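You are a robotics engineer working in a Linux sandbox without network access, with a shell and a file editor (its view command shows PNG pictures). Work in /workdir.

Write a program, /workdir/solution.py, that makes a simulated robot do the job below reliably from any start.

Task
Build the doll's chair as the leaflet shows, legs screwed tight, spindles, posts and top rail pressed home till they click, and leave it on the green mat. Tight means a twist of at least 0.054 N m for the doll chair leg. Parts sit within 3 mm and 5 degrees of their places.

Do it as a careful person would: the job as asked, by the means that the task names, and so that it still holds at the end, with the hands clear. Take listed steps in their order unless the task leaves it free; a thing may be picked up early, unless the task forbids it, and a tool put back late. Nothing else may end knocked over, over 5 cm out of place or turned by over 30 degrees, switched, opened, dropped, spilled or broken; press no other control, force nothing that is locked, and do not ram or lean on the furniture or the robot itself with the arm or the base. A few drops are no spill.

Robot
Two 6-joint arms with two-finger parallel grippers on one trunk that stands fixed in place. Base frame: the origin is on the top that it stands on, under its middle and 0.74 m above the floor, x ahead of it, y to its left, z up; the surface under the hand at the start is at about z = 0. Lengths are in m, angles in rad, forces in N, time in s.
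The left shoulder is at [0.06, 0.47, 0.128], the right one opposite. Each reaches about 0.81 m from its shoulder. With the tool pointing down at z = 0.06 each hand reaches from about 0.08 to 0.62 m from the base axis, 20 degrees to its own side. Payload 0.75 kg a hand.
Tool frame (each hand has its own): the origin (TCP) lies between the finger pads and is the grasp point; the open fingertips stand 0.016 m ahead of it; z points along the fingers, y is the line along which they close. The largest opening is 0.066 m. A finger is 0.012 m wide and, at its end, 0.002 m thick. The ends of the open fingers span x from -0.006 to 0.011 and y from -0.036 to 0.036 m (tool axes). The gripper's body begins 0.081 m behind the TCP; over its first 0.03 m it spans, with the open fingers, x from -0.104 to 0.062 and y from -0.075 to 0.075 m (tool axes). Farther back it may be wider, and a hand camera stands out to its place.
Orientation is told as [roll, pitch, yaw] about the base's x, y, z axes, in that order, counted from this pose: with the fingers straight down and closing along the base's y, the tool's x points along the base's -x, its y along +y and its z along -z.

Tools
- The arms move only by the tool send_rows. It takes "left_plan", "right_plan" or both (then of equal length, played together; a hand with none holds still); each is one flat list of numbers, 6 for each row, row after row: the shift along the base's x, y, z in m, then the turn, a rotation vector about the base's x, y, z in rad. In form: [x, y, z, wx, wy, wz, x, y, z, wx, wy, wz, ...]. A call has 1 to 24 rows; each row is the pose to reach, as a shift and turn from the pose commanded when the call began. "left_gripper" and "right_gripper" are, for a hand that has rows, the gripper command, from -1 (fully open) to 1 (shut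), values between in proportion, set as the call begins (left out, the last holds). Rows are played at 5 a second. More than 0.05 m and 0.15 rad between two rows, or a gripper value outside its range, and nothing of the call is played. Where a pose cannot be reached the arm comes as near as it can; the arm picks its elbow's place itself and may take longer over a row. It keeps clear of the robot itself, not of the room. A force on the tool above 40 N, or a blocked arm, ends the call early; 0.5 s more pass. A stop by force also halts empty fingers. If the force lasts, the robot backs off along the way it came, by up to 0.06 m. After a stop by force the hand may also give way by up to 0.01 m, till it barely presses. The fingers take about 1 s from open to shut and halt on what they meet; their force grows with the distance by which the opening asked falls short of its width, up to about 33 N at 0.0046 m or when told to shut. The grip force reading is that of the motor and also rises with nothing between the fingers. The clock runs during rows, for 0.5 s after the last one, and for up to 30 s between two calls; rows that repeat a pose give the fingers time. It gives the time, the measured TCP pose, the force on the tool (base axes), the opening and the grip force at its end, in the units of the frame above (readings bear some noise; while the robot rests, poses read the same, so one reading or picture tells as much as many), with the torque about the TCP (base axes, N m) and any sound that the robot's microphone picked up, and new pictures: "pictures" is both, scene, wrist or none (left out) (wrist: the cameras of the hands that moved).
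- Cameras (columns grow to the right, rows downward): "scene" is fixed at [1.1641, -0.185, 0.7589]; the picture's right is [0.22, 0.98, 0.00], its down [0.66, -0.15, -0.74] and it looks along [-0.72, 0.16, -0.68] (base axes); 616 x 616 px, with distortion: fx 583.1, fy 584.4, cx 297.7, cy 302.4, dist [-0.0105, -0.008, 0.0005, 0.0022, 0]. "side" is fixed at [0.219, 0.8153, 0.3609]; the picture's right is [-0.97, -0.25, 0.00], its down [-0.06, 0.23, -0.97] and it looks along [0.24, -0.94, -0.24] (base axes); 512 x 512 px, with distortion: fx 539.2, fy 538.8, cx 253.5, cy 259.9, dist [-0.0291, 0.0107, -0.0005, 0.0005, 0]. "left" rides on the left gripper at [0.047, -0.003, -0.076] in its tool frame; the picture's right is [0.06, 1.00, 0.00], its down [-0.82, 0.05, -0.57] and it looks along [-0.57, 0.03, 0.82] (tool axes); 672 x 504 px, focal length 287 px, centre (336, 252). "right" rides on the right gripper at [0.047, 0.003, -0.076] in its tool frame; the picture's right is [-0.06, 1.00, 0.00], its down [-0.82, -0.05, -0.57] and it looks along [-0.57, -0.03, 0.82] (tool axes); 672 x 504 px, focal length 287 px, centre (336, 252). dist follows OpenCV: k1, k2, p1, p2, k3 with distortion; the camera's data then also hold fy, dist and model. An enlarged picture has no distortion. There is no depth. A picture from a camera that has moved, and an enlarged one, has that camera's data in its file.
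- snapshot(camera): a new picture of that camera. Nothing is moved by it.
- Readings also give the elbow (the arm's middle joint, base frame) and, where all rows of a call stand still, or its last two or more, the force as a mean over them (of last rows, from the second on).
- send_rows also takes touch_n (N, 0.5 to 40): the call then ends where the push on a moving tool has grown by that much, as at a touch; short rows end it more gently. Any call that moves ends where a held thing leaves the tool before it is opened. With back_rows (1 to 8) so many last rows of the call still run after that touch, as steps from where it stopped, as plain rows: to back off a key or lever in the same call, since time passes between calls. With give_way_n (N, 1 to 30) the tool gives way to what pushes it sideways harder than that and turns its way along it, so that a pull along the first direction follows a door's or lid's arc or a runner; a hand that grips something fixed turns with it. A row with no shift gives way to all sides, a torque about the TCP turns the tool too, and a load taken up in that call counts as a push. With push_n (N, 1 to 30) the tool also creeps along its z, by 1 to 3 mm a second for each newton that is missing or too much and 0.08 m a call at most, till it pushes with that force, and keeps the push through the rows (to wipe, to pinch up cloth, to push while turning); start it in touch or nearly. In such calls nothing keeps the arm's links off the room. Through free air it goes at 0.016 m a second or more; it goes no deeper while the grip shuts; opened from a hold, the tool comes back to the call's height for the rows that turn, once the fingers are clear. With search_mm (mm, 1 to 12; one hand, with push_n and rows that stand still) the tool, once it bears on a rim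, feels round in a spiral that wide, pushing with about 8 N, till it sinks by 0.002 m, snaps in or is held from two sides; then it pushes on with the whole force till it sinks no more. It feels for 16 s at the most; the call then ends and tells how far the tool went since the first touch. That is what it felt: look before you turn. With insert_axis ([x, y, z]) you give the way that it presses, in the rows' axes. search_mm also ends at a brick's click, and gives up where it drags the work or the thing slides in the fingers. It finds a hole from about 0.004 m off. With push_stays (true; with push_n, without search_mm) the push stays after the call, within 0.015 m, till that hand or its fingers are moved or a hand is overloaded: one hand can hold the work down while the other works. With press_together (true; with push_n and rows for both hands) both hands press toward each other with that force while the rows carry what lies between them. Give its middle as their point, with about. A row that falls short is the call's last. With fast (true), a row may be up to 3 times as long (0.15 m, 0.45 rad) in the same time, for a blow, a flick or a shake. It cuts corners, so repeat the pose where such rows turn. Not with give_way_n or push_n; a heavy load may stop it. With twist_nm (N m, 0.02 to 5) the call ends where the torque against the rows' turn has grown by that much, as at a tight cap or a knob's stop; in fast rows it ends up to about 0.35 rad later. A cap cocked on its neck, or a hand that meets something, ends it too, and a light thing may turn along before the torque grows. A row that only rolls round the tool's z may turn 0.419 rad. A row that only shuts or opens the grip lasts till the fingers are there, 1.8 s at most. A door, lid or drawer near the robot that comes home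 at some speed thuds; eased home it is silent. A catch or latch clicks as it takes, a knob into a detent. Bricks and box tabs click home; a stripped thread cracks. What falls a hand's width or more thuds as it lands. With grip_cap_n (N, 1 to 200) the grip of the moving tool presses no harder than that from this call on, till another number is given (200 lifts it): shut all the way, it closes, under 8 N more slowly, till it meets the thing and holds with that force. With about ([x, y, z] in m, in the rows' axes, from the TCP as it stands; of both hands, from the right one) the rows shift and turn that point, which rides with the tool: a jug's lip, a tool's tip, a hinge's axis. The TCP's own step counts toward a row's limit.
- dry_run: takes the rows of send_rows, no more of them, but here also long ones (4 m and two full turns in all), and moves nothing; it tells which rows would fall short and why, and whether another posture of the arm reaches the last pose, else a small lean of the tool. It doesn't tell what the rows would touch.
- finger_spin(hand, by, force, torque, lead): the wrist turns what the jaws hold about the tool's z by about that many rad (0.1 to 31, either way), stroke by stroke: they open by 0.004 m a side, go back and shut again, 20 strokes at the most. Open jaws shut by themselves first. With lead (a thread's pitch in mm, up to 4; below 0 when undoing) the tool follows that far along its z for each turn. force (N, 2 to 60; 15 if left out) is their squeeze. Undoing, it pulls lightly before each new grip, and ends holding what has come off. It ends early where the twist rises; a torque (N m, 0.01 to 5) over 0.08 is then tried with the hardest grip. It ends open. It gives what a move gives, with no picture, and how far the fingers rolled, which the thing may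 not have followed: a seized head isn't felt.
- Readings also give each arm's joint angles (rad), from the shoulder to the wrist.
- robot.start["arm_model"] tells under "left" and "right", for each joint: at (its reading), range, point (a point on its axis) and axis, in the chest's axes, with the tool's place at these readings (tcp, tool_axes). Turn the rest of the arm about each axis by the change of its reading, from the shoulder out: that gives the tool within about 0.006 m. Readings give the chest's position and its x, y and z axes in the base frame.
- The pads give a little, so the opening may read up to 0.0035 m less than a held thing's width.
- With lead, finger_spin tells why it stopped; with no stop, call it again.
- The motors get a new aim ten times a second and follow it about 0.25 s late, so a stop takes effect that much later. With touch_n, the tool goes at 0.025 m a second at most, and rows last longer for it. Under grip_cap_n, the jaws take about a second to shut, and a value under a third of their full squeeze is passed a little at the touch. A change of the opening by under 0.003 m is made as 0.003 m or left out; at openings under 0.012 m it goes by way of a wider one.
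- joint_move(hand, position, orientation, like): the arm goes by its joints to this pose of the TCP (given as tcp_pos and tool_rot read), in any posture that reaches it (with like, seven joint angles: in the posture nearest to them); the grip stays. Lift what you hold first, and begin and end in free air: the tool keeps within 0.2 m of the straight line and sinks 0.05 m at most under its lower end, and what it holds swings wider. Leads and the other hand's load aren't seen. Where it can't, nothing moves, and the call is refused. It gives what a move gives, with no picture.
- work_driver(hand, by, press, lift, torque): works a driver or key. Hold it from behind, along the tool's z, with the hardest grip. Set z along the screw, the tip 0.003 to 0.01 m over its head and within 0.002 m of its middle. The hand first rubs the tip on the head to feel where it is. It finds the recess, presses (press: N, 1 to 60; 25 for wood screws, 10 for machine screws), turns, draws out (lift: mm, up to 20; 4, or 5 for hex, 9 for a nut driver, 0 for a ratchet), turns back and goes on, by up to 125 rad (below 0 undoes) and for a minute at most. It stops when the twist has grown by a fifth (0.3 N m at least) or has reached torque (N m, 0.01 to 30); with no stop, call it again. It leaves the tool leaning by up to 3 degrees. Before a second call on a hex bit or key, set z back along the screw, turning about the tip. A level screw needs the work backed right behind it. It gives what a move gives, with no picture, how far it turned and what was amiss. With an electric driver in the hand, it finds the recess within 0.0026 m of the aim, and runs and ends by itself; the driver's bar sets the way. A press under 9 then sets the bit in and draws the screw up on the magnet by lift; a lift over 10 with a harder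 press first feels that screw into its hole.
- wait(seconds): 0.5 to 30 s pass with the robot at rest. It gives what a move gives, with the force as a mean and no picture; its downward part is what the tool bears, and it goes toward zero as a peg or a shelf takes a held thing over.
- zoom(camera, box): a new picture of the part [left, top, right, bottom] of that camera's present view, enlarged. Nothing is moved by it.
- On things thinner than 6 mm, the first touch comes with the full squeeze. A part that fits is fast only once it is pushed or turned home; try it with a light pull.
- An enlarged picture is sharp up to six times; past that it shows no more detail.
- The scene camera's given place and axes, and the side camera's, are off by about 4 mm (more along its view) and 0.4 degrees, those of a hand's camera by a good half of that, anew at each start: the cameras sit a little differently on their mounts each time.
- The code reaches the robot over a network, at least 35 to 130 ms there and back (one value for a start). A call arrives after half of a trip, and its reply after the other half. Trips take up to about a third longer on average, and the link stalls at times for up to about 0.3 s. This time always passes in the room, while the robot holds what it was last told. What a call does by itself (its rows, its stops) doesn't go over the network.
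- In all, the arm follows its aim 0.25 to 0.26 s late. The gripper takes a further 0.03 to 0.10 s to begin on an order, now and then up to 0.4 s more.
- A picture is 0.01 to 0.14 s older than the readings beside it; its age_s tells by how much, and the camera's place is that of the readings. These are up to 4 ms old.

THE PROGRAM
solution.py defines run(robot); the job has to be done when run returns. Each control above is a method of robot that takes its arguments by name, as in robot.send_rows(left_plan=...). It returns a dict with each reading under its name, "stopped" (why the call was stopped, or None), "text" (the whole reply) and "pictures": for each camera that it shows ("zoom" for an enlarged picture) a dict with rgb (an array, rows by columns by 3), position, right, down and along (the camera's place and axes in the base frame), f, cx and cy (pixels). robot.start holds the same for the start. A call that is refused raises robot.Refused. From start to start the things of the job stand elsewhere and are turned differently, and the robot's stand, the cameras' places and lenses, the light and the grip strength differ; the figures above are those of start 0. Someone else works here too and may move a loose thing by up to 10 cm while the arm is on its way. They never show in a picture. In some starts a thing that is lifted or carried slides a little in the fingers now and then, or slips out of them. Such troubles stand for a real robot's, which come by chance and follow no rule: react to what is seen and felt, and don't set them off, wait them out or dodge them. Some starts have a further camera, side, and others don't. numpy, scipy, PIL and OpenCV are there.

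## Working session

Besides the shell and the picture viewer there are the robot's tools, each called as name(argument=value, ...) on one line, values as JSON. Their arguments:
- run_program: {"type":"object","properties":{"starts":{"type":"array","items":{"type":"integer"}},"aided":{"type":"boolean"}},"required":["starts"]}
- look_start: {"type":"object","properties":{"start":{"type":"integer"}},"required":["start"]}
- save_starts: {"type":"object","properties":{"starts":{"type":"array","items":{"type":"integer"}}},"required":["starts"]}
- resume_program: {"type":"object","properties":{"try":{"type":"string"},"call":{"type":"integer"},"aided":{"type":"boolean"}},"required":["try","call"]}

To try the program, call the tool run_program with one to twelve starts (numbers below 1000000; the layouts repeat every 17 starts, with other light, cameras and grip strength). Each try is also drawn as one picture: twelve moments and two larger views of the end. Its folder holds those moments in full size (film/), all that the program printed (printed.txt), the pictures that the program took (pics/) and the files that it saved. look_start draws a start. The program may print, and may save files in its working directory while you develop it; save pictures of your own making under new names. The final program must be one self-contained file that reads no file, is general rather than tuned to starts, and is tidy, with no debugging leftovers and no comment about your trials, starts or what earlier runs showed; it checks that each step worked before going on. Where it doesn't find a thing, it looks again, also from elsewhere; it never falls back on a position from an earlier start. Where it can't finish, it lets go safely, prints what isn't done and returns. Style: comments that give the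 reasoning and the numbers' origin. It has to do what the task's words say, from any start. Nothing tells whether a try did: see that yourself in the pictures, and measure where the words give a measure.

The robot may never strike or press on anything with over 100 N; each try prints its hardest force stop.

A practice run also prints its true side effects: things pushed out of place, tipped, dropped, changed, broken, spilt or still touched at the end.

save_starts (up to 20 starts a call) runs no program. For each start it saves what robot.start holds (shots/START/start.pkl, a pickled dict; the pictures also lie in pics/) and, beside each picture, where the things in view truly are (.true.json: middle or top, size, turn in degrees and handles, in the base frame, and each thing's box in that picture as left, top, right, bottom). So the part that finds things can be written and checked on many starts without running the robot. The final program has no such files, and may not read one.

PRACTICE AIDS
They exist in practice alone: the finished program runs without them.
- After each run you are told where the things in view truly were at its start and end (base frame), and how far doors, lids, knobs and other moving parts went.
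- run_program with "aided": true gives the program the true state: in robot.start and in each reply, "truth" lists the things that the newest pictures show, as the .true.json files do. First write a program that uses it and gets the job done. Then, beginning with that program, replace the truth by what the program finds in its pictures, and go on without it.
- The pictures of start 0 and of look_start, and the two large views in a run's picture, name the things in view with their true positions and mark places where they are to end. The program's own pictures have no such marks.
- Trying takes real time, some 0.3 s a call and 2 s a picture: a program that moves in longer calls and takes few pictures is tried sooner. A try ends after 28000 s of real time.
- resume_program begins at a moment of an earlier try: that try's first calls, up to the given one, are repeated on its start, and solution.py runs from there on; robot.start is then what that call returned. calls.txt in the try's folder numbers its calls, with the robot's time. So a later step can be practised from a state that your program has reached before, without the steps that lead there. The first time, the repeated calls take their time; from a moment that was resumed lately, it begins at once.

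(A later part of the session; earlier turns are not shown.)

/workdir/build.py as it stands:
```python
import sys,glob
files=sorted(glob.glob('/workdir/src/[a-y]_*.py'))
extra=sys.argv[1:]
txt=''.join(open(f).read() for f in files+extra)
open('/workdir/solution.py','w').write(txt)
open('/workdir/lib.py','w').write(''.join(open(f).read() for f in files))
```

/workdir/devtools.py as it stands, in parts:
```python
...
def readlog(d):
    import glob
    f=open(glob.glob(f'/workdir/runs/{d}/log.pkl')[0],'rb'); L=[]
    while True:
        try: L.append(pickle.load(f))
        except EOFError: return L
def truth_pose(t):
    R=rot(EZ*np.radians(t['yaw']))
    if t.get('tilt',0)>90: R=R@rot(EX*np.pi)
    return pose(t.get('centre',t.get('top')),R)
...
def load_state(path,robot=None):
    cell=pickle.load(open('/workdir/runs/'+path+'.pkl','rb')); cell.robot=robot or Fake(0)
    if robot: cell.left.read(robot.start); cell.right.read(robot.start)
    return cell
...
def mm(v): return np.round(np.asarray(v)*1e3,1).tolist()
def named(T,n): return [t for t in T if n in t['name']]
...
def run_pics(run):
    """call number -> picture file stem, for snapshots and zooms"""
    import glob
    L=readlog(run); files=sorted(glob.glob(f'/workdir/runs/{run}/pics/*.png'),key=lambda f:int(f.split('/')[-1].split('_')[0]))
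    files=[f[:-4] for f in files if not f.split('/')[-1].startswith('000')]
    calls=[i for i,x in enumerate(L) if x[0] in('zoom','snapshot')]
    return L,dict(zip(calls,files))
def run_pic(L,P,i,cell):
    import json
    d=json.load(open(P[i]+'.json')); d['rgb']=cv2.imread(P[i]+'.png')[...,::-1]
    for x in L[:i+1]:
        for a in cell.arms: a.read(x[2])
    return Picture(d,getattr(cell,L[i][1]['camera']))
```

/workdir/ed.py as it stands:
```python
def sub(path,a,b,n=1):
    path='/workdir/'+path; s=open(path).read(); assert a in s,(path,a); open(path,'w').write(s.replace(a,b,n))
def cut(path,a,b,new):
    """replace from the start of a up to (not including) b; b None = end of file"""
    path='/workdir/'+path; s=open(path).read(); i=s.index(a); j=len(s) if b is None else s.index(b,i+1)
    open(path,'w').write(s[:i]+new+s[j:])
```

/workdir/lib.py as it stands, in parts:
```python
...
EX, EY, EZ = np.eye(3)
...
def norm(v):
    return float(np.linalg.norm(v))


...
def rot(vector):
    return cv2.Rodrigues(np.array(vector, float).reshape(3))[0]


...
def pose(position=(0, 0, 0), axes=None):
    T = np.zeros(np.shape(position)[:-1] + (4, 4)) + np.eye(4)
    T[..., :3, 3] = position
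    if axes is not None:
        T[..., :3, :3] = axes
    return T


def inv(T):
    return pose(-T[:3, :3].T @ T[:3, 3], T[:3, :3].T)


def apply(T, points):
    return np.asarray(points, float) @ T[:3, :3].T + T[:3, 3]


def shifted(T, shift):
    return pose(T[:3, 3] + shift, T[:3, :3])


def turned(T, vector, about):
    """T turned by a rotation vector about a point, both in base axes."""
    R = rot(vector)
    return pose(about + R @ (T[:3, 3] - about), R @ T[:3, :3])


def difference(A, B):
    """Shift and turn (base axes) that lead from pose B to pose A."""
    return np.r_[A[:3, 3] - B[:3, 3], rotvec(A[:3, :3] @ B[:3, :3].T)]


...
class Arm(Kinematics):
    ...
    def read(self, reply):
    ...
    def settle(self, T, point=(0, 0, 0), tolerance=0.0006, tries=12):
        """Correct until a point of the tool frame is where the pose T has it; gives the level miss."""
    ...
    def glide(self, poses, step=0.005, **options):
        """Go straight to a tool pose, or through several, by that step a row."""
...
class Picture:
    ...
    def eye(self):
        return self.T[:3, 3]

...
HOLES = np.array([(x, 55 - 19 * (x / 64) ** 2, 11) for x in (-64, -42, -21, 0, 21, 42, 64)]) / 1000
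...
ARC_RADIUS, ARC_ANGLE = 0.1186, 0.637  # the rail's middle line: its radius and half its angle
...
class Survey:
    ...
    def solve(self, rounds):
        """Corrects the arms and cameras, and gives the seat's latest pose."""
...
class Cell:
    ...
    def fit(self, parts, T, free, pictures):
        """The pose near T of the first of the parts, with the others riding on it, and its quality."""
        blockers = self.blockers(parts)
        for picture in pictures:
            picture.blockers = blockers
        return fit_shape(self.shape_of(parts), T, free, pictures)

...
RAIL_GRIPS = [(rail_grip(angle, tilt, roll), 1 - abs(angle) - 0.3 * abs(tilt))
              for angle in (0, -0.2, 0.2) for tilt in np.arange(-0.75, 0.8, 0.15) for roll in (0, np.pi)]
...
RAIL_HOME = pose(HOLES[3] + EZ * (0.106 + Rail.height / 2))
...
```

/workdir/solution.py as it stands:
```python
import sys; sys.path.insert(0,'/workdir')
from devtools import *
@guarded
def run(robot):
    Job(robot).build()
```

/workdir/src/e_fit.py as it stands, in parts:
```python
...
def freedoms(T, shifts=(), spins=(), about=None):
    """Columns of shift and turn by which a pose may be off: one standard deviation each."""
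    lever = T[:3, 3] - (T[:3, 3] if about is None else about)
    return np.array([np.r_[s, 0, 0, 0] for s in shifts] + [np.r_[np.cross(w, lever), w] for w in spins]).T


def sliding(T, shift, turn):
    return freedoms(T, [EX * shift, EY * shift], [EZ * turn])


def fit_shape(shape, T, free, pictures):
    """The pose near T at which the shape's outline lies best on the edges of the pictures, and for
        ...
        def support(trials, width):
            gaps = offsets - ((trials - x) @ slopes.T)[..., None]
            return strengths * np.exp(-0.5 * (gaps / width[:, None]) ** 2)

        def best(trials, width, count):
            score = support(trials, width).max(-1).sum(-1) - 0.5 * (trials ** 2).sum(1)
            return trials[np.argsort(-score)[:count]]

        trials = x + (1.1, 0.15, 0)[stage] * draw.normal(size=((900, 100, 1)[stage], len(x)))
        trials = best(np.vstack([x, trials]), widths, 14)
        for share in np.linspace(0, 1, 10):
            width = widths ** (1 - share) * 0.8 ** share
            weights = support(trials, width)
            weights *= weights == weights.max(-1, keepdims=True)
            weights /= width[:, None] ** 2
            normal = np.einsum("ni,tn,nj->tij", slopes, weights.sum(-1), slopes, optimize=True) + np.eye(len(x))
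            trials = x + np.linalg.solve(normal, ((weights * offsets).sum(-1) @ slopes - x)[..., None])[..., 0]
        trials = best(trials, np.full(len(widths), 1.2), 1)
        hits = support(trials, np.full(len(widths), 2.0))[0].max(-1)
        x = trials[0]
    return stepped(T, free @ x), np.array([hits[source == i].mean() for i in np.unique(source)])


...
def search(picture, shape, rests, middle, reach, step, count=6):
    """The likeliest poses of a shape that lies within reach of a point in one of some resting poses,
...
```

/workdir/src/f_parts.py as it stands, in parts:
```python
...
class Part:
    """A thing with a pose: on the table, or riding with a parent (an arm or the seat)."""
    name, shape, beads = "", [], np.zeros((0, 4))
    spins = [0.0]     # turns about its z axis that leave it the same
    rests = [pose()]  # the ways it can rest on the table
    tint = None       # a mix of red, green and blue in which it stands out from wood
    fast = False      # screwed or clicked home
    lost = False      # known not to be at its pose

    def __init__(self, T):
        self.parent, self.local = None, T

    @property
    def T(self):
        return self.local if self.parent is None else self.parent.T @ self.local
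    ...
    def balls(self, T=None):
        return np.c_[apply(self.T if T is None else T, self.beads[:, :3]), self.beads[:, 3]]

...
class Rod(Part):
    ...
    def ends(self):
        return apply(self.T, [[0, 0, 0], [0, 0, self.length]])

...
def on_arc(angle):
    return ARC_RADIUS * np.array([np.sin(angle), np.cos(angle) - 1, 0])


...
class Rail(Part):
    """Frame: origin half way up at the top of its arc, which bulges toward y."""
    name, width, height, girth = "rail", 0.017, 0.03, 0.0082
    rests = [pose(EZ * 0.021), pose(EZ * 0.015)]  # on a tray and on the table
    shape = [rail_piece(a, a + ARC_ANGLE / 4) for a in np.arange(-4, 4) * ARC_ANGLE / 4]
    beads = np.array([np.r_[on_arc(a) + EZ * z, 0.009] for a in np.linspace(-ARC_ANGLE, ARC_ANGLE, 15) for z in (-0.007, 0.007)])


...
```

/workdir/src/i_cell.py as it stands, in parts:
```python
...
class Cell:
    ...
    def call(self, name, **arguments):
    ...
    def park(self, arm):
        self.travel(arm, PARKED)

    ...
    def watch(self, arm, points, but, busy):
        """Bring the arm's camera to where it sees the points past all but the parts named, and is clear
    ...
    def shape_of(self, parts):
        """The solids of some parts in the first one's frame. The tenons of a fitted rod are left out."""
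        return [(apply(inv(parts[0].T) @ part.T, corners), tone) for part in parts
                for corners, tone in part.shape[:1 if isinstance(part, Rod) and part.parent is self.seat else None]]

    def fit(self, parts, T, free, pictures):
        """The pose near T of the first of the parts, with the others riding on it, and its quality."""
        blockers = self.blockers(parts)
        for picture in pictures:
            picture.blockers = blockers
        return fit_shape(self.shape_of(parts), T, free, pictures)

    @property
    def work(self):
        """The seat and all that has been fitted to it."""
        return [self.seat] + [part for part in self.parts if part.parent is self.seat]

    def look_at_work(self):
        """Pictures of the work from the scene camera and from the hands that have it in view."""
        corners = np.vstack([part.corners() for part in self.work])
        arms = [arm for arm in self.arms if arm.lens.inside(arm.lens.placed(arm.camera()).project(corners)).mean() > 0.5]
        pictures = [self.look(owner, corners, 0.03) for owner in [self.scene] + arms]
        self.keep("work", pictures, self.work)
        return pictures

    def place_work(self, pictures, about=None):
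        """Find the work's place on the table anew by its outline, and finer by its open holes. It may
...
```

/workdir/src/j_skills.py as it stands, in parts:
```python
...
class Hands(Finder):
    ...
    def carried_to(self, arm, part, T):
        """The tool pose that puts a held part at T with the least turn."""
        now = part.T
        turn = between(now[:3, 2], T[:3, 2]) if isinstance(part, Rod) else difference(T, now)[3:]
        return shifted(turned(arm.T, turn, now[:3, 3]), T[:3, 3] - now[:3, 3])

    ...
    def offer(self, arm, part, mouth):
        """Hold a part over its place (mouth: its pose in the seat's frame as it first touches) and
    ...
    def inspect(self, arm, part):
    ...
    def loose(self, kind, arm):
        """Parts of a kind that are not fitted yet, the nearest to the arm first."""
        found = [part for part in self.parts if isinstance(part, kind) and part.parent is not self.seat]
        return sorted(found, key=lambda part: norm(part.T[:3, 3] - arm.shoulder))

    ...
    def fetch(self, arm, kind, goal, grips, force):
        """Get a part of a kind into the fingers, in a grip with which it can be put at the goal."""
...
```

View /workdir/view/a.png

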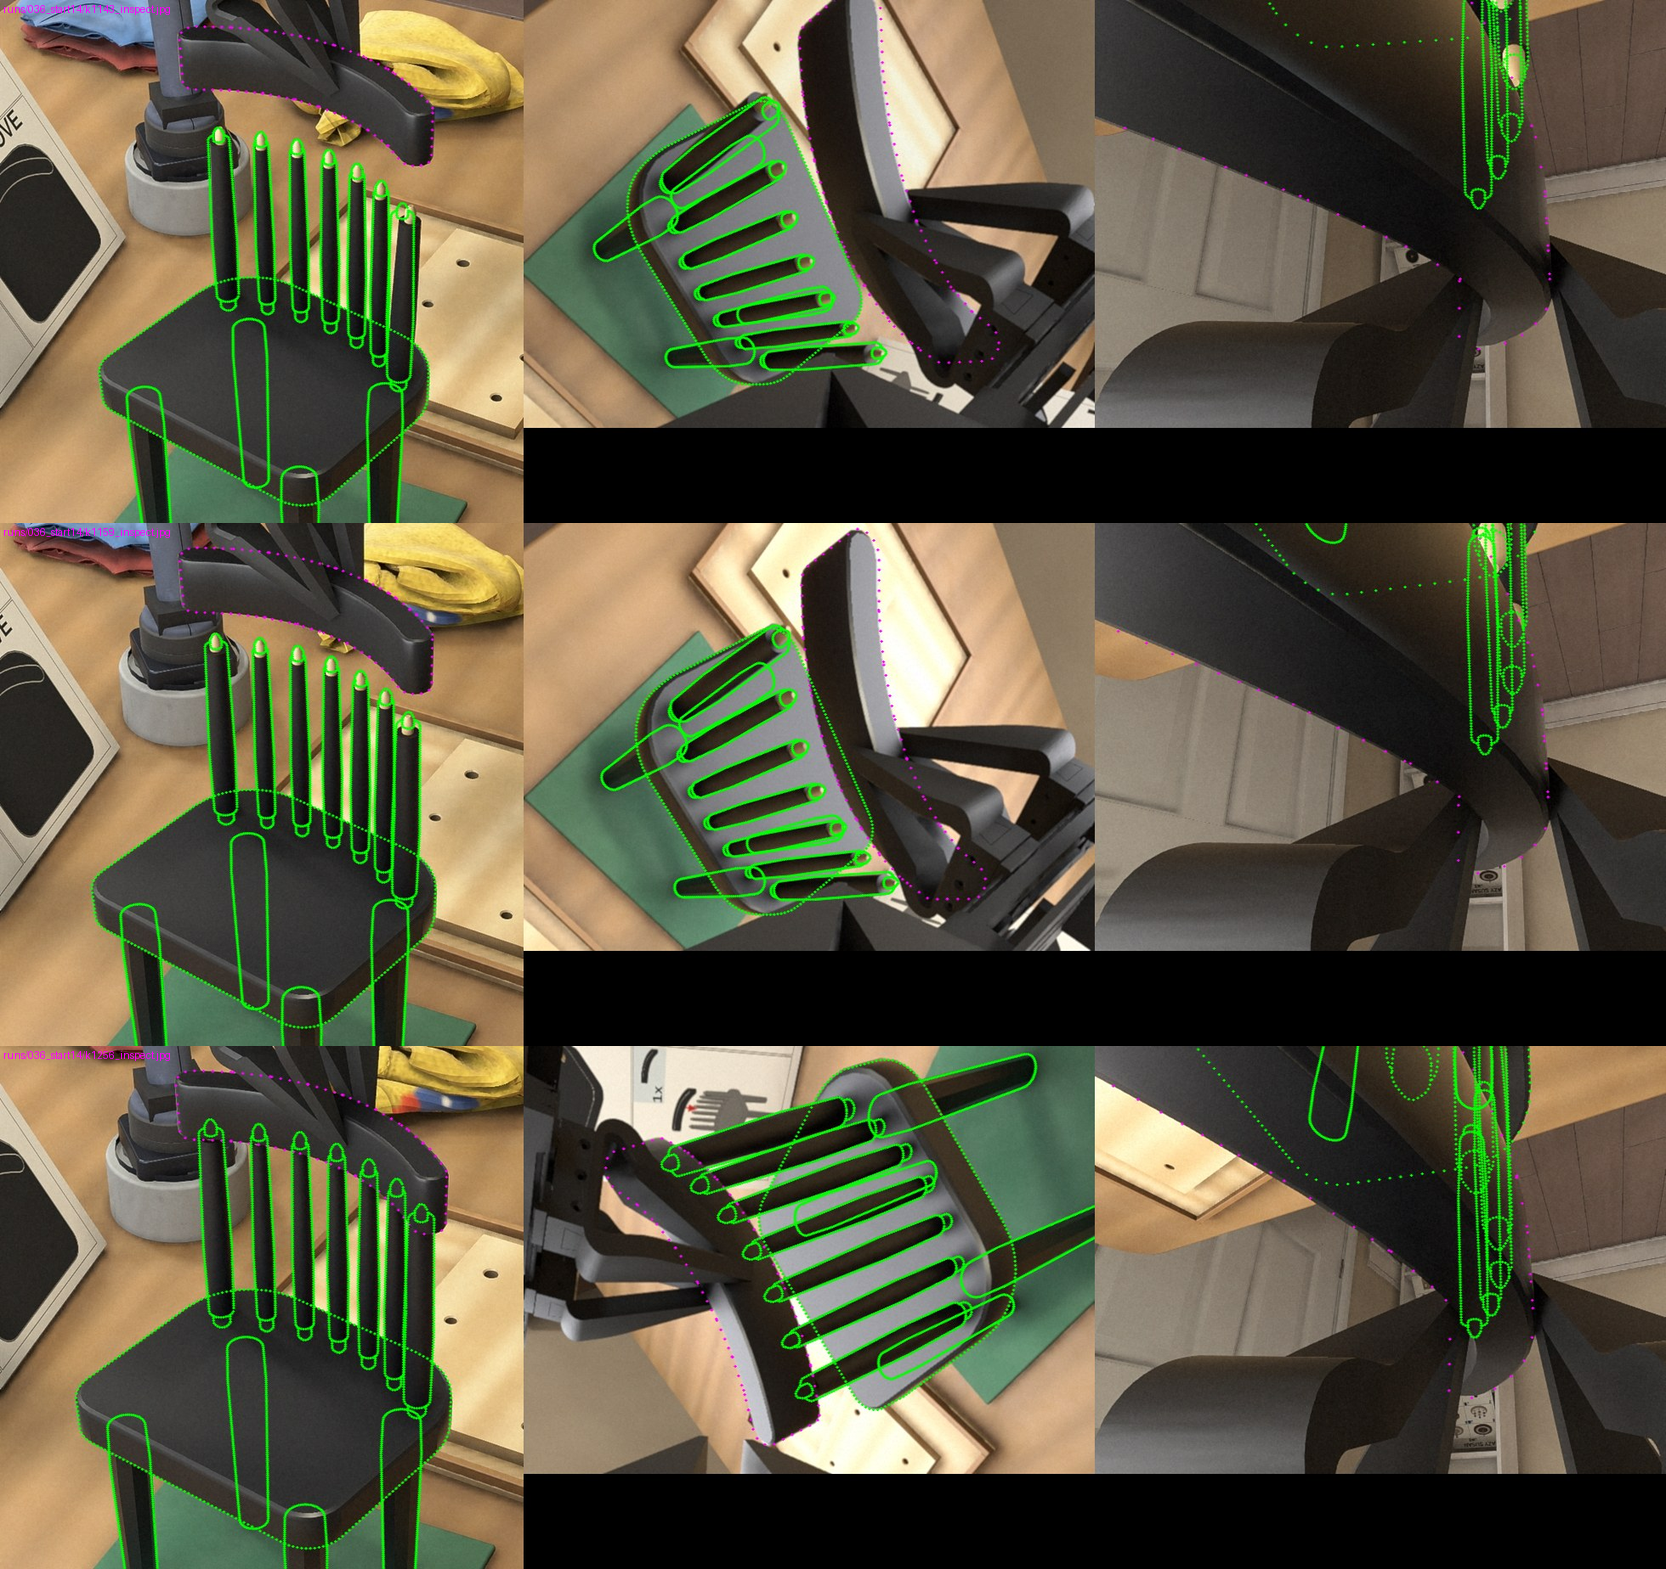

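```bash
cd /workdir && python3 - <<'E'
import glob,re,numpy as np,collections
S=collections.defaultdict(list)
for f in sorted(glob.glob('runs/03[56]_*/notes.txt')):
    what=None;cur=None
    for l in open(f):
        if '== ' in l:
            what=l.split('== ')[1].strip(); cur=[]; 
            if what.startswith('fitting'): S[what].append((f.split('/')[1][4:],cur))
        m=re.search(r'\] (enter|entered) (.*)',l)
        if m: cur.append(m.group(1)[5:]+' '+m.group(2))
for k,v in S.items():
    print(k,len(v),collections.Counter(sum(not x.startswith('ed') for x in c) for _,c in v))
for n,c in S['fitting the top rail']: print(n,c[:5])
for k in ('fitting a leg','fitting a spindle','fitting a post'):
    print(k)
    for n,c in S[k]:
        if len(c)!=2: print('  ',n,c)
    o=np.array([eval(x[3:]) for _,c in S[k] for x in c if x.startswith('ed')]); print(o.mean(0).round(2),o.std(0).round(2),np.abs(o[:,:2]).max(), o[:,2].min(),o[:,2].max())
E
grep -h "pressed" runs/03[56]_*/notes.txt | awk '{print $5,$6}' | sort -n | uniq -c | tr '\n' ';'
```

```text
fitting a leg 53 Counter({1: 49, 2: 4})
fitting a spindle 65 Counter({1: 65})
fitting a post 26 Counter({1: 26})
fitting the top rail 20 Counter({1: 7, 3: 5, 0: 5, 2: 3})
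start0 [' [0.4, 5.6] [-0.3, 0.2, -5.6]', 'ed [-0.1, 0.4, -5.6]']
start13 [' [0.5, 1.7] [0.5, 0.8, -1.7]', ' [0.4, 2.7] [-0.3, 0.4, -2.7]', ' [0.5, 4.0] [-0.0, -0.1, -4.0]', 'ed [-0.5, 0.2, -3.9]']
start1 [' [0.6, 5.5] [0.1, 0.2, -5.5]', 'ed [0.1, 0.2, -5.7]']
start12 [' [0.5, 4.3] [-1.7, -0.5, -4.3]', 'ed [-0.4, -0.8, -4.4]']
start14 [' [0.2, -0.2] [0.3, -1.3, 0.2]', ' [0.4, -1.3] [-0.6, -1.8, 1.3]', ' [0.0, 1.3] [-0.3, 0.3, -1.3]']
start14 [' [0.4, -0.9] [-1.4, -0.7, 0.9]', ' [1.1, 5.5] [-0.0, -0.1, -5.5]', 'ed [0.6, -0.2, -5.3]']
start15 [' [0.5, 4.3] [-0.5, 0.2, -4.3]', 'ed [-0.1, -0.3, -3.6]']
start16 [' [0.5, -0.8] [-0.2, 0.8, 0.8]', ' [0.6, 2.0] [-2.5, 0.1, -2.0]', ' [0.3, 5.8] [-0.5, -0.4, -5.8]', 'ed [-0.5, 0.3, -6.2]']
start17 [' [0.5, 3.9] [-1.3, 0.2, -3.9]', 'ed [0.4, 0.3, -4.3]']
start2 [' [0.4, 1.5] [0.2, -0.0, -1.5]', ' [0.3, 5.7] [-0.2, 0.4, -5.7]', 'ed [0.4, 0.1, -5.9]']
start27 []
start27 []
start27 []
start27 [' [0.5, -1.3] [-1.7, -0.2, 1.3]', ' [0.4, -0.3] [-0.5, -0.1, 0.3]', ' [0.5, 0.3] [-0.1, -0.3, -0.3]']
start27 [' [0.3, 0.5] [-0.3, -1.5, -0.5]', ' [0.4, -0.4] [-0.7, -0.3, 0.4]', ' [0.5, 2.1] [0.5, 0.3, -2.1]']
start27 []
start27 []
start5 [' [0.5, 5.5] [0.1, 0.1, -5.5]', 'ed [0.2, 0.1, -5.9]']
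start6 [' [0.5, 4.1] [-1.8, -1.3, -4.1]', 'ed [-0.1, 0.1, -4.5]']
start8 [' [0.4, 1.4] [-0.7, 0.5, -1.4]', ' [0.4, 3.1] [-1.6, 1.4, -3.1]', 'ed [0.8, 0.8, -2.8]']
fitting a leg
   start14 [' [0.4, 0.0] [1.8, 1.1, -0.0]', ' [1.1, 4.0] [1.6, 1.7, -4.0]', 'ed [0.3, -0.4, -6.1]']
   start16 [' [0.4, 0.8] [1.5, 1.4, -0.8]', ' [0.5, 4.2] [1.3, -0.4, -4.2]', 'ed [-0.3, 0.2, -4.6]']
   start27 [' [0.4, 0.9] [0.5, 1.4, -0.9]', ' [0.5, 4.4] [1.0, 1.0, -4.4]', 'ed [0.9, -0.4, -5.4]']
   start6 [' [0.3, 0.0] [-0.5, 2.7, -0.0]', ' [0.5, 4.0] [1.2, 0.2, -4.0]', 'ed [-0.0, 0.1, -4.8]']
[ 0.03  0.05 -5.11] [0.55 0.66 1.49] 2.5 -11.9 -3.7
fitting a spindle
[ 0.07 -0.28 -0.52] [0.47 0.41 0.67] 1.8 -3.1 0.7
fitting a post
[ 0.1  -0.22 -0.47] [0.52 0.49 0.67] 1.6 -2.2 0.8
      1 -0.4 1;      1 -0.3 1;      1 -0.2 1;      3 -0.1 1;      1 0.0 1;      1 0.1 1;      3 0.2 1;      1 0.4 1;      2 4.6 1;      5 4.9 1;      1 5.0 1;      5 5.1 1;      1 5.2 0;      4 5.2 1;      9 5.3 1;      5 5.4 1;      9 5.5 1;     10 5.6 1;      2 5.7 0;     12 5.7 1;      7 5.8 1;      5 5.9 1;      6 6.0 1;      2 6.1 1;      2 6.2 1;      3 6.3 1;      1 6.4 1;      1 6.5 1;      2 6.6 1;      1 6.7 0;      2 8.9 0;      1 9.4 0;
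```

```bash
cd /workdir && python3 - <<'E'
from devtools import *
L=readlog('036_start12'); last=None
for i,(name,k,r,dt) in enumerate(L):
    if 984<i<1185 and r.get('truth'):
        ts=[t for t in named(r['truth'],'thin') if norm(np.array(t['centre'])-[.437,-.008,.205])<.012]
        s=named(r['truth'],'seat')
        if ts and s:
            t=ts[0]; v=(t['centre'],t.get('tilt'),s[0]['centre'],s[0]['yaw'],s[0].get('tilt'))
            if v!=last: print(i,name,v)
            last=v
print([(t['name'][-12:],t['centre'],t.get('tilt')) for t in L[-1][2].get('truth',[]) if 'thin' in t['name'] or 'post' in t['name']])
E
```

```text
985 send_rows ([0.437, -0.006, 0.21], 0, [0.428, -0.068, 0.141], 34.0, 0)
986 send_rows ([0.437, -0.005, 0.21], 0, [0.429, -0.068, 0.141], 34.0, 0)
987 send_rows ([0.437, -0.005, 0.21], 0, [0.428, -0.068, 0.141], 34.0, 0)
990 send_rows ([0.437, -0.005, 0.21], 1, [0.428, -0.068, 0.141], 34.0, 0)
997 send_rows ([0.436, -0.005, 0.21], 1, [0.428, -0.068, 0.141], 34.0, 0)
998 send_rows ([0.437, -0.005, 0.21], 1, [0.428, -0.068, 0.141], 34.0, 0)
1000 send_rows ([0.436, -0.006, 0.21], 1, [0.428, -0.068, 0.141], 34.0, 0)
1002 send_rows ([0.436, -0.006, 0.209], 1, [0.428, -0.068, 0.141], 34.0, 0)
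1005 send_rows ([0.437, -0.005, 0.205], 1, [0.428, -0.068, 0.141], 34.0, 0)
1013 send_rows ([0.439, -0.001, 0.205], 5, [0.428, -0.068, 0.141], 34.0, 0)
1014 joint_move ([0.439, -0.002, 0.205], 5, [0.428, -0.068, 0.141], 34.0, 0)
1015 send_rows ([0.439, -0.002, 0.205], 4, [0.429, -0.069, 0.141], 34.0, 0)
1016 send_rows ([0.438, -0.002, 0.206], 4, [0.429, -0.069, 0.141], 34.0, 0)
1030 send_rows ([0.438, -0.002, 0.205], 4, [0.429, -0.069, 0.141], 34.0, 0)
1031 send_rows ([0.438, -0.01, 0.206], 3, [0.429, -0.069, 0.141], 34.0, 0)
1036 send_rows ([0.438, -0.01, 0.205], 3, [0.429, -0.069, 0.141], 34.0, 0)
1038 send_rows ([0.438, -0.011, 0.205], 4, [0.429, -0.069, 0.141], 34.0, 0)
1040 send_rows ([0.438, -0.011, 0.205], 5, [0.429, -0.069, 0.141], 34.0, 0)
1041 send_rows ([0.439, -0.011, 0.205], 5, [0.429, -0.069, 0.141], 34.0, 0)
1043 send_rows ([0.439, -0.012, 0.205], 5, [0.429, -0.069, 0.141], 34.0, 0)
1047 send_rows ([0.439, -0.011, 0.205], 5, [0.429, -0.069, 0.141], 34.0, 0)
1056 send_rows ([0.439, -0.011, 0.205], 4, [0.429, -0.069, 0.141], 34.0, 0)
1058 send_rows ([0.438, -0.011, 0.205], 4, [0.429, -0.069, 0.141], 35.0, 0)
1059 send_rows ([0.438, -0.011, 0.205], 4, [0.429, -0.07, 0.141], 35.0, 0)
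1083 send_rows ([0.438, -0.012, 0.205], 5, [0.429, -0.07, 0.141], 35.0, 0)
1084 send_rows ([0.439, -0.012, 0.205], 5, [0.429, -0.07, 0.141], 35.0, 0)
1089 send_rows ([0.439, -0.012, 0.205], 5, [0.428, -0.07, 0.141], 35.0, 0)
1090 send_rows ([0.438, -0.012, 0.205], 5, [0.428, -0.07, 0.141], 35.0, 0)
1091 send_rows ([0.438, -0.011, 0.205], 5, [0.428, -0.07, 0.141], 35.0, 0)
1092 send_rows ([0.438, -0.011, 0.205], 5, [0.429, -0.07, 0.141], 35.0, 0)
1095 send_rows ([0.438, -0.011, 0.205], 5, [0.428, -0.07, 0.141], 35.0, 0)
1099 send_rows ([0.438, -0.011, 0.205], 4, [0.428, -0.07, 0.141], 35.0, 0)
1117 send_rows ([0.437, -0.011, 0.205], 4, [0.428, -0.07, 0.141], 34.0, 0)
1119 send_rows ([0.437, -0.011, 0.205], 4, [0.427, -0.07, 0.141], 34.0, 0)
1122 send_rows ([0.437, -0.011, 0.205], 3, [0.427, -0.07, 0.141], 34.0, 0)
1123 send_rows ([0.437, -0.012, 0.205], 4, [0.427, -0.07, 0.141], 34.0, 0)
1124 send_rows ([0.438, -0.013, 0.205], 5, [0.427, -0.071, 0.141], 34.0, 0)
1126 send_rows ([0.437, -0.013, 0.205], 5, [0.427, -0.071, 0.141], 34.0, 0)
1130 send_rows ([0.437, -0.012, 0.205], 5, [0.427, -0.071, 0.141], 34.0, 0)
1133 send_rows ([0.437, -0.012, 0.205], 4, [0.427, -0.071, 0.141], 34.0, 0)
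1146 send_rows ([0.437, -0.012, 0.205], 4, [0.428, -0.071, 0.141], 35.0, 0)
1147 send_rows ([0.437, -0.013, 0.205], 4, [0.427, -0.072, 0.141], 35.0, 0)
1160 send_rows ([0.436, -0.013, 0.205], 3, [0.427, -0.072, 0.141], 35.0, 0)
1165 send_rows ([0.437, -0.013, 0.205], 4, [0.427, -0.072, 0.141], 35.0, 0)
1166 send_rows ([0.436, -0.013, 0.205], 4, [0.427, -0.072, 0.141], 35.0, 0)
1168 send_rows ([0.436, -0.012, 0.205], 3, [0.427, -0.072, 0.141], 35.0, 0)
1173 send_rows ([0.437, -0.012, 0.205], 3, [0.427, -0.072, 0.141], 35.0, 0)
1178 send_rows ([0.436, -0.012, 0.205], 3, [0.427, -0.072, 0.141], 35.0, 0)
[('corner post', [0.456, -0.006, 0.205], 0), ('thin spindle', [0.393, -0.028, 0.205], 0), ('thin spindle', [0.363, -0.058, 0.205], 0), ('thin spindle', [0.432, -0.01, 0.205], 0), ('thin spindle', [0.411, -0.017, 0.205], 0), ('thin spindle', [0.377, -0.041, 0.205], 0), ('corner post', [0.351, -0.08, 0.205], 0)]
```

```bash
cd /workdir && python3 - <<'E'
from devtools import *
import glob,re
L=readlog('036_start12'); last=None
for i,(name,k,r,dt) in enumerate(L):
    if 1177<i and r.get('truth'):
        ts=[t for t in named(r['truth'],'thin') if norm(np.array(t['centre'])-[.435,-.010,.205])<.012]
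        s=named(r['truth'],'seat')
        if ts and s:
            t=ts[0]; v=(t['centre'],t.get('tilt'),s[0]['centre'],s[0]['yaw'])
            if last is None or v[1]!=last[1]: print(i,name,v)
            last=v
for f in sorted(glob.glob('runs/03[56]_*/notes.txt')):
    txt=open(f).read(); txt=txt[txt.index('fitting the top rail'):]
    n=int(re.search(r'\[(\d+) \d+s\] discs',txt).group(1))
    L=readlog(f.split('/')[1])
    T=next(L[i][2]['truth'] for i in range(n-1,0,-1) if len(named(L[i][2].get('truth') or [],'thin'))==5)
    print(f.split('/')[1],n,[t.get('tilt') for t in T if 'thin' in t['name'] or 'post' in t['name']], txt.count('] enter '))
E
grep -n "== \|enter" runs/036_start12/notes.txt | tail -12
```

```text
1178 send_rows ([0.436, -0.012, 0.205], 3, [0.427, -0.072, 0.141], 35.0)
1212 send_rows ([0.436, -0.012, 0.205], 2, [0.427, -0.072, 0.141], 35.0)
1245 send_rows ([0.435, -0.011, 0.205], 1, [0.426, -0.073, 0.141], 35.0)
1350 send_rows ([0.434, -0.011, 0.205], 0, [0.426, -0.073, 0.141], 35.0)
035_start0 1093 [1, 0, 0, 0, 0, 0, 0] 1
035_start13 1131 [1, 0, 0, 0, 0, 0, 1] 3
036_start1 1118 [0, 0, 0, 0, 0, 0, 0] 1
036_start12 1342 [1, 0, 0, 1, 0, 0, 0] 1
036_start14 1142 [2, 0, 0, 0, 0, 0, 1] 5
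036_start15 1153 [1, 0, 0, 0, 0, 0, 0] 1
036_start16 1186 [0, 0, 0, 0, 0, 0, 0] 3
036_start17 1241 [0, 0, 0, 0, 0, 0, 0] 1
036_start2 1150 [1, 0, 0, 0, 0, 0, 2] 2
036_start27 1331 [0, 0, 0, 0, 0, 0, 0] 6
036_start5 1093 [0, 0, 0, 0, 0, 0, 0] 1
036_start6 1137 [0, 0, 0, 0, 0, 0, 0] 1
036_start8 1200 [1, 0, 0, 0, 0, 0, 1] 2
360:[1155 1596s] == pressing the spindle home
375:[1179 1627s] == fitting a post
381:[1212 1685s] enter [0.6, 0.2] [-0.0, -0.4, -0.2]
385:[1215 1685s] entered [-0.1, -0.2, 0.5]
407:[1252 1727s] == fitting a post
413:[1275 1773s] enter [0.4, -0.1] [2.2, -0.3, 0.1]
417:[1278 1773s] entered [1.0, -1.6, 0.2]
435:[1309 1811s] == fitting the top rail
448:[1355 1884s] enter [0.5, 4.3] [-1.7, -0.5, -4.3]
452:[1358 1884s] entered [-0.4, -0.8, -4.4]
454:[1362 1889s] == pressing the rail home
461:[1374 1902s] == the last check
```

```bash
cd /workdir && cp -r src old/src_ctx7 && python3 - <<'E'
from ed import *
cut('src/e_fit.py',"        trials = x + (1.1, 0.15, 0)[stage]","        hits = support(",'''        def refined(trials):
            trials = best(trials, widths, 14)
            for share in np.linspace(0, 1, 10):
                width = widths ** (1 - share) * 0.8 ** share
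                weights = support(trials, width)
                weights *= weights == weights.max(-1, keepdims=True)
                weights /= width[:, None] ** 2
                normal = np.einsum("ni,tn,nj->tij", slopes, weights.sum(-1), slopes, optimize=True) + np.eye(len(x))
                trials = x + np.linalg.solve(normal, ((weights * offsets).sum(-1) @ slopes - x)[..., None])[..., 0]
            return best(trials, np.full(len(widths), 1.2), 1)

        trials = refined(np.vstack([x, x + (1.1, 0.15, 0)[stage] * draw.normal(size=((900, 100, 1)[stage], len(x)))]))
        if stage == 0:
            # A long shape matches fairly well when slid along itself, so each principal line is tried too.
            lines = np.linalg.eigh(slopes.T @ slopes)[1].T
            trials = refined(trials + np.concatenate([np.outer(np.linspace(-4, 4, 41), line) for line in lines]))
''')
E
cat > t4.py <<'E'
# rail fits from perturbed starts along the arc, on saved pick pictures
from devtools import *
import glob,re,time
res=[]
for f in sorted(glob.glob('runs/036_*/notes.txt')):
    run=f.split('/')[1]; txt=open(f).read()
    n=int(re.search(r'\[(\d+) \d+s\] pick rail',txt).group(1))
    s=sorted(x for x in glob.glob(f'runs/{run}/s*.pkl') if int(x[-8:-4])<n)[-1]
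    c=load_state(s[5:-4]); L,P=run_pics(run)
    pics=[run_pic(L,P,i,c) for i in (n-1,n)]
    rail=c.loose(Rail,c.right)[0]
    T0=truth_pose(named(L[n][2]['truth'],'rail')[0])@pose([0,.0115,0])
    out=[]
    for sl in (-.12,-.08,-.04,0,.04,.08,.12):
        T=turned(T0,EZ*sl,apply(T0,-EY*ARC_RADIUS)); t=time.time()
        T,q=c.fit([rail],T,freedoms(T,[EX*.006,EY*.006,EZ*.0015],[EX*.005,EY*.005,EZ*.05]),pics)
        out.append(round(1e3*apply(inv(T0),T[:3,3])[0],1))
    T=T0;o2=[]
    for sl in (-.12,-.08,-.04,0,.04,.08,.12):
        T=turned(T0,EZ*sl,apply(T0,-EY*ARC_RADIUS)); 
        T,q2=c.fit([rail],T,sliding(T,.008,.05),pics[1:])
        o2.append(round(1e3*apply(inv(T0),T[:3,3])[0],1))
    print(run,out,q.round(2),o2,q2.round(2),round(time.time()-t,2))
E
python3 t4.py; python3 build.py; python3 t4.py
```

```text
036_start1 [11.8, 9.0, 0.0, 0.0, 0.0, -8.7, -13.6] [0.67 0.54] [13.6, 10.7, 0.9, 0.9, 0.9, -6.7, -13.9] [0.53] 0.21
036_start12 [14.2, 10.3, 0.4, 0.4, 0.4, -9.7, -15.2] [0.68 0.44] [14.7, 11.7, 1.0, 1.0, 1.0, 1.0, -14.5] [0.44] 0.21
036_start14 [13.4, 10.3, -0.9, -0.9, -0.9, -7.4, -11.8] [0.41 0.48] [13.0, 8.4, -1.2, -1.2, -1.2, -6.8, -12.5] [0.49] 0.21
036_start15 [14.2, 9.7, 4.9, -1.9, -2.5, -8.2, -13.1] [0.71 0.49] [14.6, 10.6, -1.1, -1.1, -1.1, -1.1, -15.0] [0.47] 0.21
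036_start16 [15.6, 9.7, 1.4, 1.3, -4.0, -7.6, -14.7] [0.78 0.47] [15.7, 9.8, 1.5, 1.5, 1.4, -9.1, -12.4] [0.49] 0.2
036_start17 [14.7, 8.7, 1.7, 1.7, -2.5, -8.8, -14.0] [0.71 0.51] [14.9, 8.5, 2.0, 2.0, 2.0, -7.0, -11.6] [0.51] 0.2
036_start2 [14.6, 11.6, 3.4, 3.4, -0.6, -8.2, -15.2] [0.62 0.45] [14.0, 3.6, 3.6, 3.5, 3.5, -6.2, -15.4] [0.45] 0.19
036_start27 [14.4, 8.8, 1.5, 1.5, -4.4, -9.5, -13.7] [0.84 0.7 ] [13.5, 8.3, 1.7, 1.7, 1.7, -9.1, -13.6] [0.7] 0.21
036_start5 [11.9, 8.7, 0.1, 0.1, 0.1, -8.1, -13.3] [0.46 0.65] [11.4, 8.8, 0.2, 0.2, 0.2, -9.7, -12.3] [0.65] 0.22
036_start6 [13.7, 9.8, 4.3, 4.3, -4.1, -9.1, -12.5] [0.65 0.67] [15.5, 4.6, 4.6, 4.6, 4.6, -8.1, -12.4] [0.67] 0.22
036_start8 [13.6, 8.5, -0.4, -0.4, -0.4, -8.2, -14.4] [0.64 0.57] [15.3, 10.5, -0.1, -0.1, -0.1, -8.4, -14.5] [0.57] 0.22
036_start1 [11.8, 9.0, 0.0, 0.0, 0.0, -8.7, -13.6] [0.66 0.54] [13.5, 10.6, 0.9, 0.9, 0.9, -6.5, -13.9] [0.53] 0.25
036_start12 [14.2, 10.3, 0.4, 0.4, 0.4, -9.6, -15.2] [0.68 0.44] [14.7, 11.7, 1.0, 1.0, 1.0, 1.0, -14.5] [0.44] 0.25
036_start14 [13.5, 10.3, -0.9, -0.9, -0.9, -1.1, -11.9] [0.41 0.48] [13.1, 8.2, -1.2, -1.2, -1.2, -3.2, -12.5] [0.48] 0.25
036_start15 [14.1, 9.7, 4.0, -1.8, -2.5, -7.9, -13.1] [0.71 0.49] [14.6, 10.5, -1.1, -1.1, -1.1, -1.1, -15.0] [0.47] 0.25
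036_start16 [15.6, 9.8, 1.4, 1.3, 1.1, -7.6, -14.7] [0.78 0.47] [15.7, 9.9, 1.5, 1.5, 1.4, -9.1, -12.4] [0.49] 0.23
036_start17 [14.7, 8.7, 1.7, 1.7, 1.4, -8.8, -14.1] [0.71 0.51] [14.9, 8.5, 2.0, 2.0, 2.0, -6.9, -11.6] [0.51] 0.24
036_start2 [14.6, 3.4, 3.4, 3.4, 3.4, -8.2, -15.1] [0.62 0.45] [14.1, 3.6, 3.6, 3.5, 3.5, -6.2, -15.4] [0.45] 0.21
036_start27 [14.4, 8.8, 1.5, 1.5, -4.3, -9.5, -13.7] [0.84 0.7 ] [13.5, 8.3, 1.7, 1.7, 1.7, -9.1, -13.6] [0.7] 0.25
036_start5 [11.6, 8.4, 0.1, 0.1, 0.1, -8.2, -13.5] [0.45 0.64] [11.4, 8.8, 0.2, 0.2, 0.2, -9.7, -12.3] [0.65] 0.25
036_start6 [13.7, 9.1, 4.3, 4.3, -4.1, -9.1, -12.5] [0.65 0.67] [15.5, 4.6, 4.6, 4.6, 4.6, -8.2, -12.4] [0.67] 0.26
036_start8 [13.6, 8.5, -0.4, -0.4, -0.4, -8.2, -14.4] [0.64 0.57] [15.3, 10.5, -0.1, -0.1, -0.1, -8.3, -14.5] [0.57] 0.26
```

```bash
cd /workdir && cp old/src_ctx7/e_fit.py src/e_fit.py && python3 - <<'E'
from ed import *
sub('src/f_parts.py','''    rests = [pose()]  # the ways it can rest on the table
''','''    rests = [pose()]  # the ways it can rest on the table
    slides = []       # moves that change its outline so little that a fit can be caught at one of them
''')
sub('src/f_parts.py','''    rests = [pose(EZ * 0.021), pose(EZ * 0.015)]  # on a tray and on the table
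''','''    rests = [pose(EZ * 0.021), pose(EZ * 0.015)]  # on a tray and on the table
    slides = [pose(on_arc(angle), rot(-EZ * angle)) for angle in (-0.12, -0.06, 0.06, 0.12)]
''')
sub('src/i_cell.py','''        return fit_shape(self.shape_of(parts), T, free, pictures)
''','''        shape = self.shape_of(parts)
        found = fit_shape(shape, T, free, pictures)
        others = [fit_shape(shape, found[0] @ slide, free, pictures) for slide in parts[0].slides]
        return max([found] + others, key=lambda fit: fit[1].mean() + 0.015 * (fit is found))
''')
E
python3 build.py; python3 t4.py
```

```text
036_start1 [-0.0, -0.0, 0.0, 0.0, 0.0, -0.0, -0.0] [0.69 0.7 ] [0.9, 0.9, 0.9, 0.9, 0.9, 0.9, 0.9] [0.69] 1.06
036_start12 [0.4, 0.4, 0.4, 0.4, 0.4, 0.4, 0.4] [0.71 0.61] [1.0, 1.0, 1.0, 1.0, 1.0, 1.0, 1.0] [0.61] 1.06
036_start14 [-0.9, -0.9, -0.9, -0.9, -0.9, -0.9, -0.9] [0.56 0.63] [-1.2, -1.2, -1.2, -1.2, -1.2, -1.2, -1.2] [0.62] 1.08
036_start15 [-1.7, -1.7, -1.9, -1.9, -2.5, -1.6, -1.7] [0.73 0.6 ] [-1.1, -1.1, -1.1, -1.1, -1.1, -1.1, -1.1] [0.59] 1.08
036_start16 [1.2, 1.2, 1.4, 1.3, 1.3, 1.3, 1.2] [0.83 0.6 ] [1.5, 1.5, 1.5, 1.5, 1.4, 1.5, 1.5] [0.61] 0.98
036_start17 [1.4, 1.4, 1.7, 1.7, 1.5, 1.3, 1.6] [0.75 0.69] [2.0, 2.0, 2.0, 2.0, 2.0, 2.0, 2.0] [0.69] 1.0
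036_start2 [3.4, 3.4, 3.4, 3.4, 3.4, 3.4, 3.4] [0.63 0.67] [3.5, 3.6, 3.6, 3.5, 3.5, 3.5, 3.5] [0.67] 0.93
036_start27 [1.5, 1.5, 1.5, 1.5, 1.5, 1.5, 1.5] [0.84 0.86] [1.7, 1.7, 1.7, 1.7, 1.7, 1.7, 1.7] [0.86] 1.1
036_start5 [0.1, 0.1, 0.1, 0.1, 0.1, 0.1, 0.2] [0.55 0.81] [0.2, 0.2, 0.2, 0.2, 0.2, 0.2, 0.2] [0.8] 1.08
036_start6 [4.3, 4.3, 4.3, 4.3, 4.3, 4.3, 4.3] [0.66 0.88] [4.6, 4.6, 4.6, 4.6, 4.6, 4.6, 4.6] [0.86] 1.07
036_start8 [-0.4, -0.4, -0.4, -0.4, -0.4, -0.4, -0.4] [0.67 0.72] [-0.1, -0.1, -0.1, -0.1, -0.1, -0.1, -0.1] [0.72] 1.11
```

```bash
cd /workdir && cat > e2.py <<'E'
import sys; sys.path.insert(0,'/workdir')
from devtools import *
def leans(c,pictures):
    out=[]
    for rod in c.work[5:12]:
        T,q=c.fit([rod],rod.T,freedoms(rod.T,[EZ*.001],[EX*.02,EY*.02],apply(rod.T,EZ*.005)),pictures)
        out.append(mm(apply(inv(c.seat.T),apply(T,EZ*rod.length))-apply(rod.local,EZ*rod.length)))
    return out
@guarded
def run(robot):
    c=load_state('036_start14/s1128',robot); arm=c.right
    for a in c.arms: c.park(a)
    tops=np.array([r.ends[1] for r in c.work[5:]])
    c.watch(c.left,np.vstack([tops,apply(c.seat.T,HOLES)]),c.work,c.right.balls())
    for k in range(5):
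        pics=c.look_at_work(); c.place_work(pics)
        c.note('lean',leans(c,pics),[t.get('tilt') for t in robot.truth if 'thin' in t['name'] or 'post' in t['name']])
        c.call('wait',seconds=30); c.call('wait',seconds=30)
    mouth=shifted(RAIL_HOME,EZ*.009)
    rail=c.fetch(arm,Rail,c.seat.T@RAIL_HOME,RAIL_GRIPS,200)
    c.offer(arm,rail,mouth)
    c.checkpoint('offered')
    for dx,dy,dw in [(0,0,0),(0,0,0),(0,0,0),(1,0,0),(-1,0,0),(0,1,0),(0,-1,0),(2,0,0),(-2,0,0),(0,2,0),(0,-2,0),(0,0,15),(0,0,-15),(0,0,30),(0,0,-30),(0,0,0),(3,0,0),(-3,0,0),(0,3,0),(0,-3,0),(0,0,0)]:
        T=c.seat.T@mouth; G=c.carried_to(arm,rail,T@pose([dx/1e3,dy/1e3,0],rot(EZ*dw/1e3))); tip=rail.local[:3,3]
        off=lambda: mm(difference(inv(T)@rail.T,np.eye(4)))
        arm.glide(shifted(G,EZ*.008)); arm.settle(shifted(G,EZ*.008),tip,.001,3); arm.settle(shifted(G,EZ*.003),tip)
        a=off(); arm.glide(shifted(G,-EZ*0.000),.002,free=False); b=off()
        arm.glide(shifted(G,-EZ*.008),.002,free=False); d=off()
        c.note('TRY',(dx,dy,dw),a,b,d,c.true(rail))
        arm.glide(shifted(G,EZ*.02)); c.inspect(arm,rail)
        pics=c.look_at_work(); c.note('lean',leans(c,pics))
E
cp e2.py solution.py; ls runs/036_start14/s11*
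```

```text
runs/036_start14/s1128.pkl
```

resume_program(try="036_start14", call=1128, aided=true)

```text
start 14: the program ran to its end; ended at 2209 s after 379 calls; force stops 0; side effects: doll rail is still touched; picture: runs/037_start14/film.png
truly, at the start (base frame, m): green mat top [0.424, -0.069, 0.005], turned 136.0 degrees; doll chair seat middle [0.424, -0.069, 0.016], turned 136.0 degrees; doll chair leg middle [0.71, -0.213, 0.074], turned 144.0 degrees; doll chair leg middle [0.637, -0.161, 0.074], turned 144.0 degrees; doll chair leg middle [0.666, -0.274, 0.074], turned 144.0 degrees; doll chair leg middle [0.593, -0.221, 0.074], turned 144.0 degrees; corner post middle [0.254, 0.081, 0.069], turned 132.0 degrees; thin spindle middle [0.331, 0.131, 0.069], turned 132.0 degrees; thin spindle middle [0.297, 0.168, 0.069], turned 132.0 degrees; thin spindle middle [0.214, 0.125, 0.069], turned 132.0 degrees; thin spindle middle [0.263, 0.204, 0.069], turned 132.0 degrees; thin spindle middle [0.229, 0.241, 0.069], turned 132.0 degrees; corner post middle [0.173, 0.169, 0.069], turned 132.0 degrees; top rail middle [0.583, -0.309, 0.021], turned -25.0 degrees; spindle tray middle [0.229, 0.139, 0.008], turned 132.0 degrees; leaflet middle [0.152, -0.264, 0.133], turned 144.0 degrees
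truly, at the end (base frame, m): green mat top [0.421, -0.07, 0.005], turned 136.0 degrees; doll chair seat middle [0.41, -0.052, 0.141], turned 35.0 degrees; doll chair leg middle [0.485, -0.058, 0.071], turned 24.0 degrees; doll chair leg middle [0.429, 0.01, 0.071], turned -127.0 degrees; doll chair leg middle [0.344, -0.049, 0.071], turned -90.0 degrees; doll chair leg middle [0.39, -0.125, 0.071], turned 38.0 degrees; corner post middle [0.441, 0.014, 0.205], turned 154.0 degrees; thin spindle middle [0.396, 0.003, 0.205], turned 142.0 degrees; thin spindle middle [0.378, -0.007, 0.205], turned 132.0 degrees; thin spindle middle [0.417, 0.01, 0.205], turned 144.0 degrees; thin spindle middle [0.349, -0.038, 0.205], turned 131.0 degrees; thin spindle middle [0.362, -0.022, 0.205], turned 143.0 degrees; corner post middle [0.337, -0.06, 0.205], turned -104.0 degrees; top rail middle [0.385, -0.016, 0.304], turned 36.0 degrees; green mat middle [0.421, -0.07, 0.003], turned 136.0 degrees; spindle tray middle [0.229, 0.139, 0.008], turned 132.0 degrees
```

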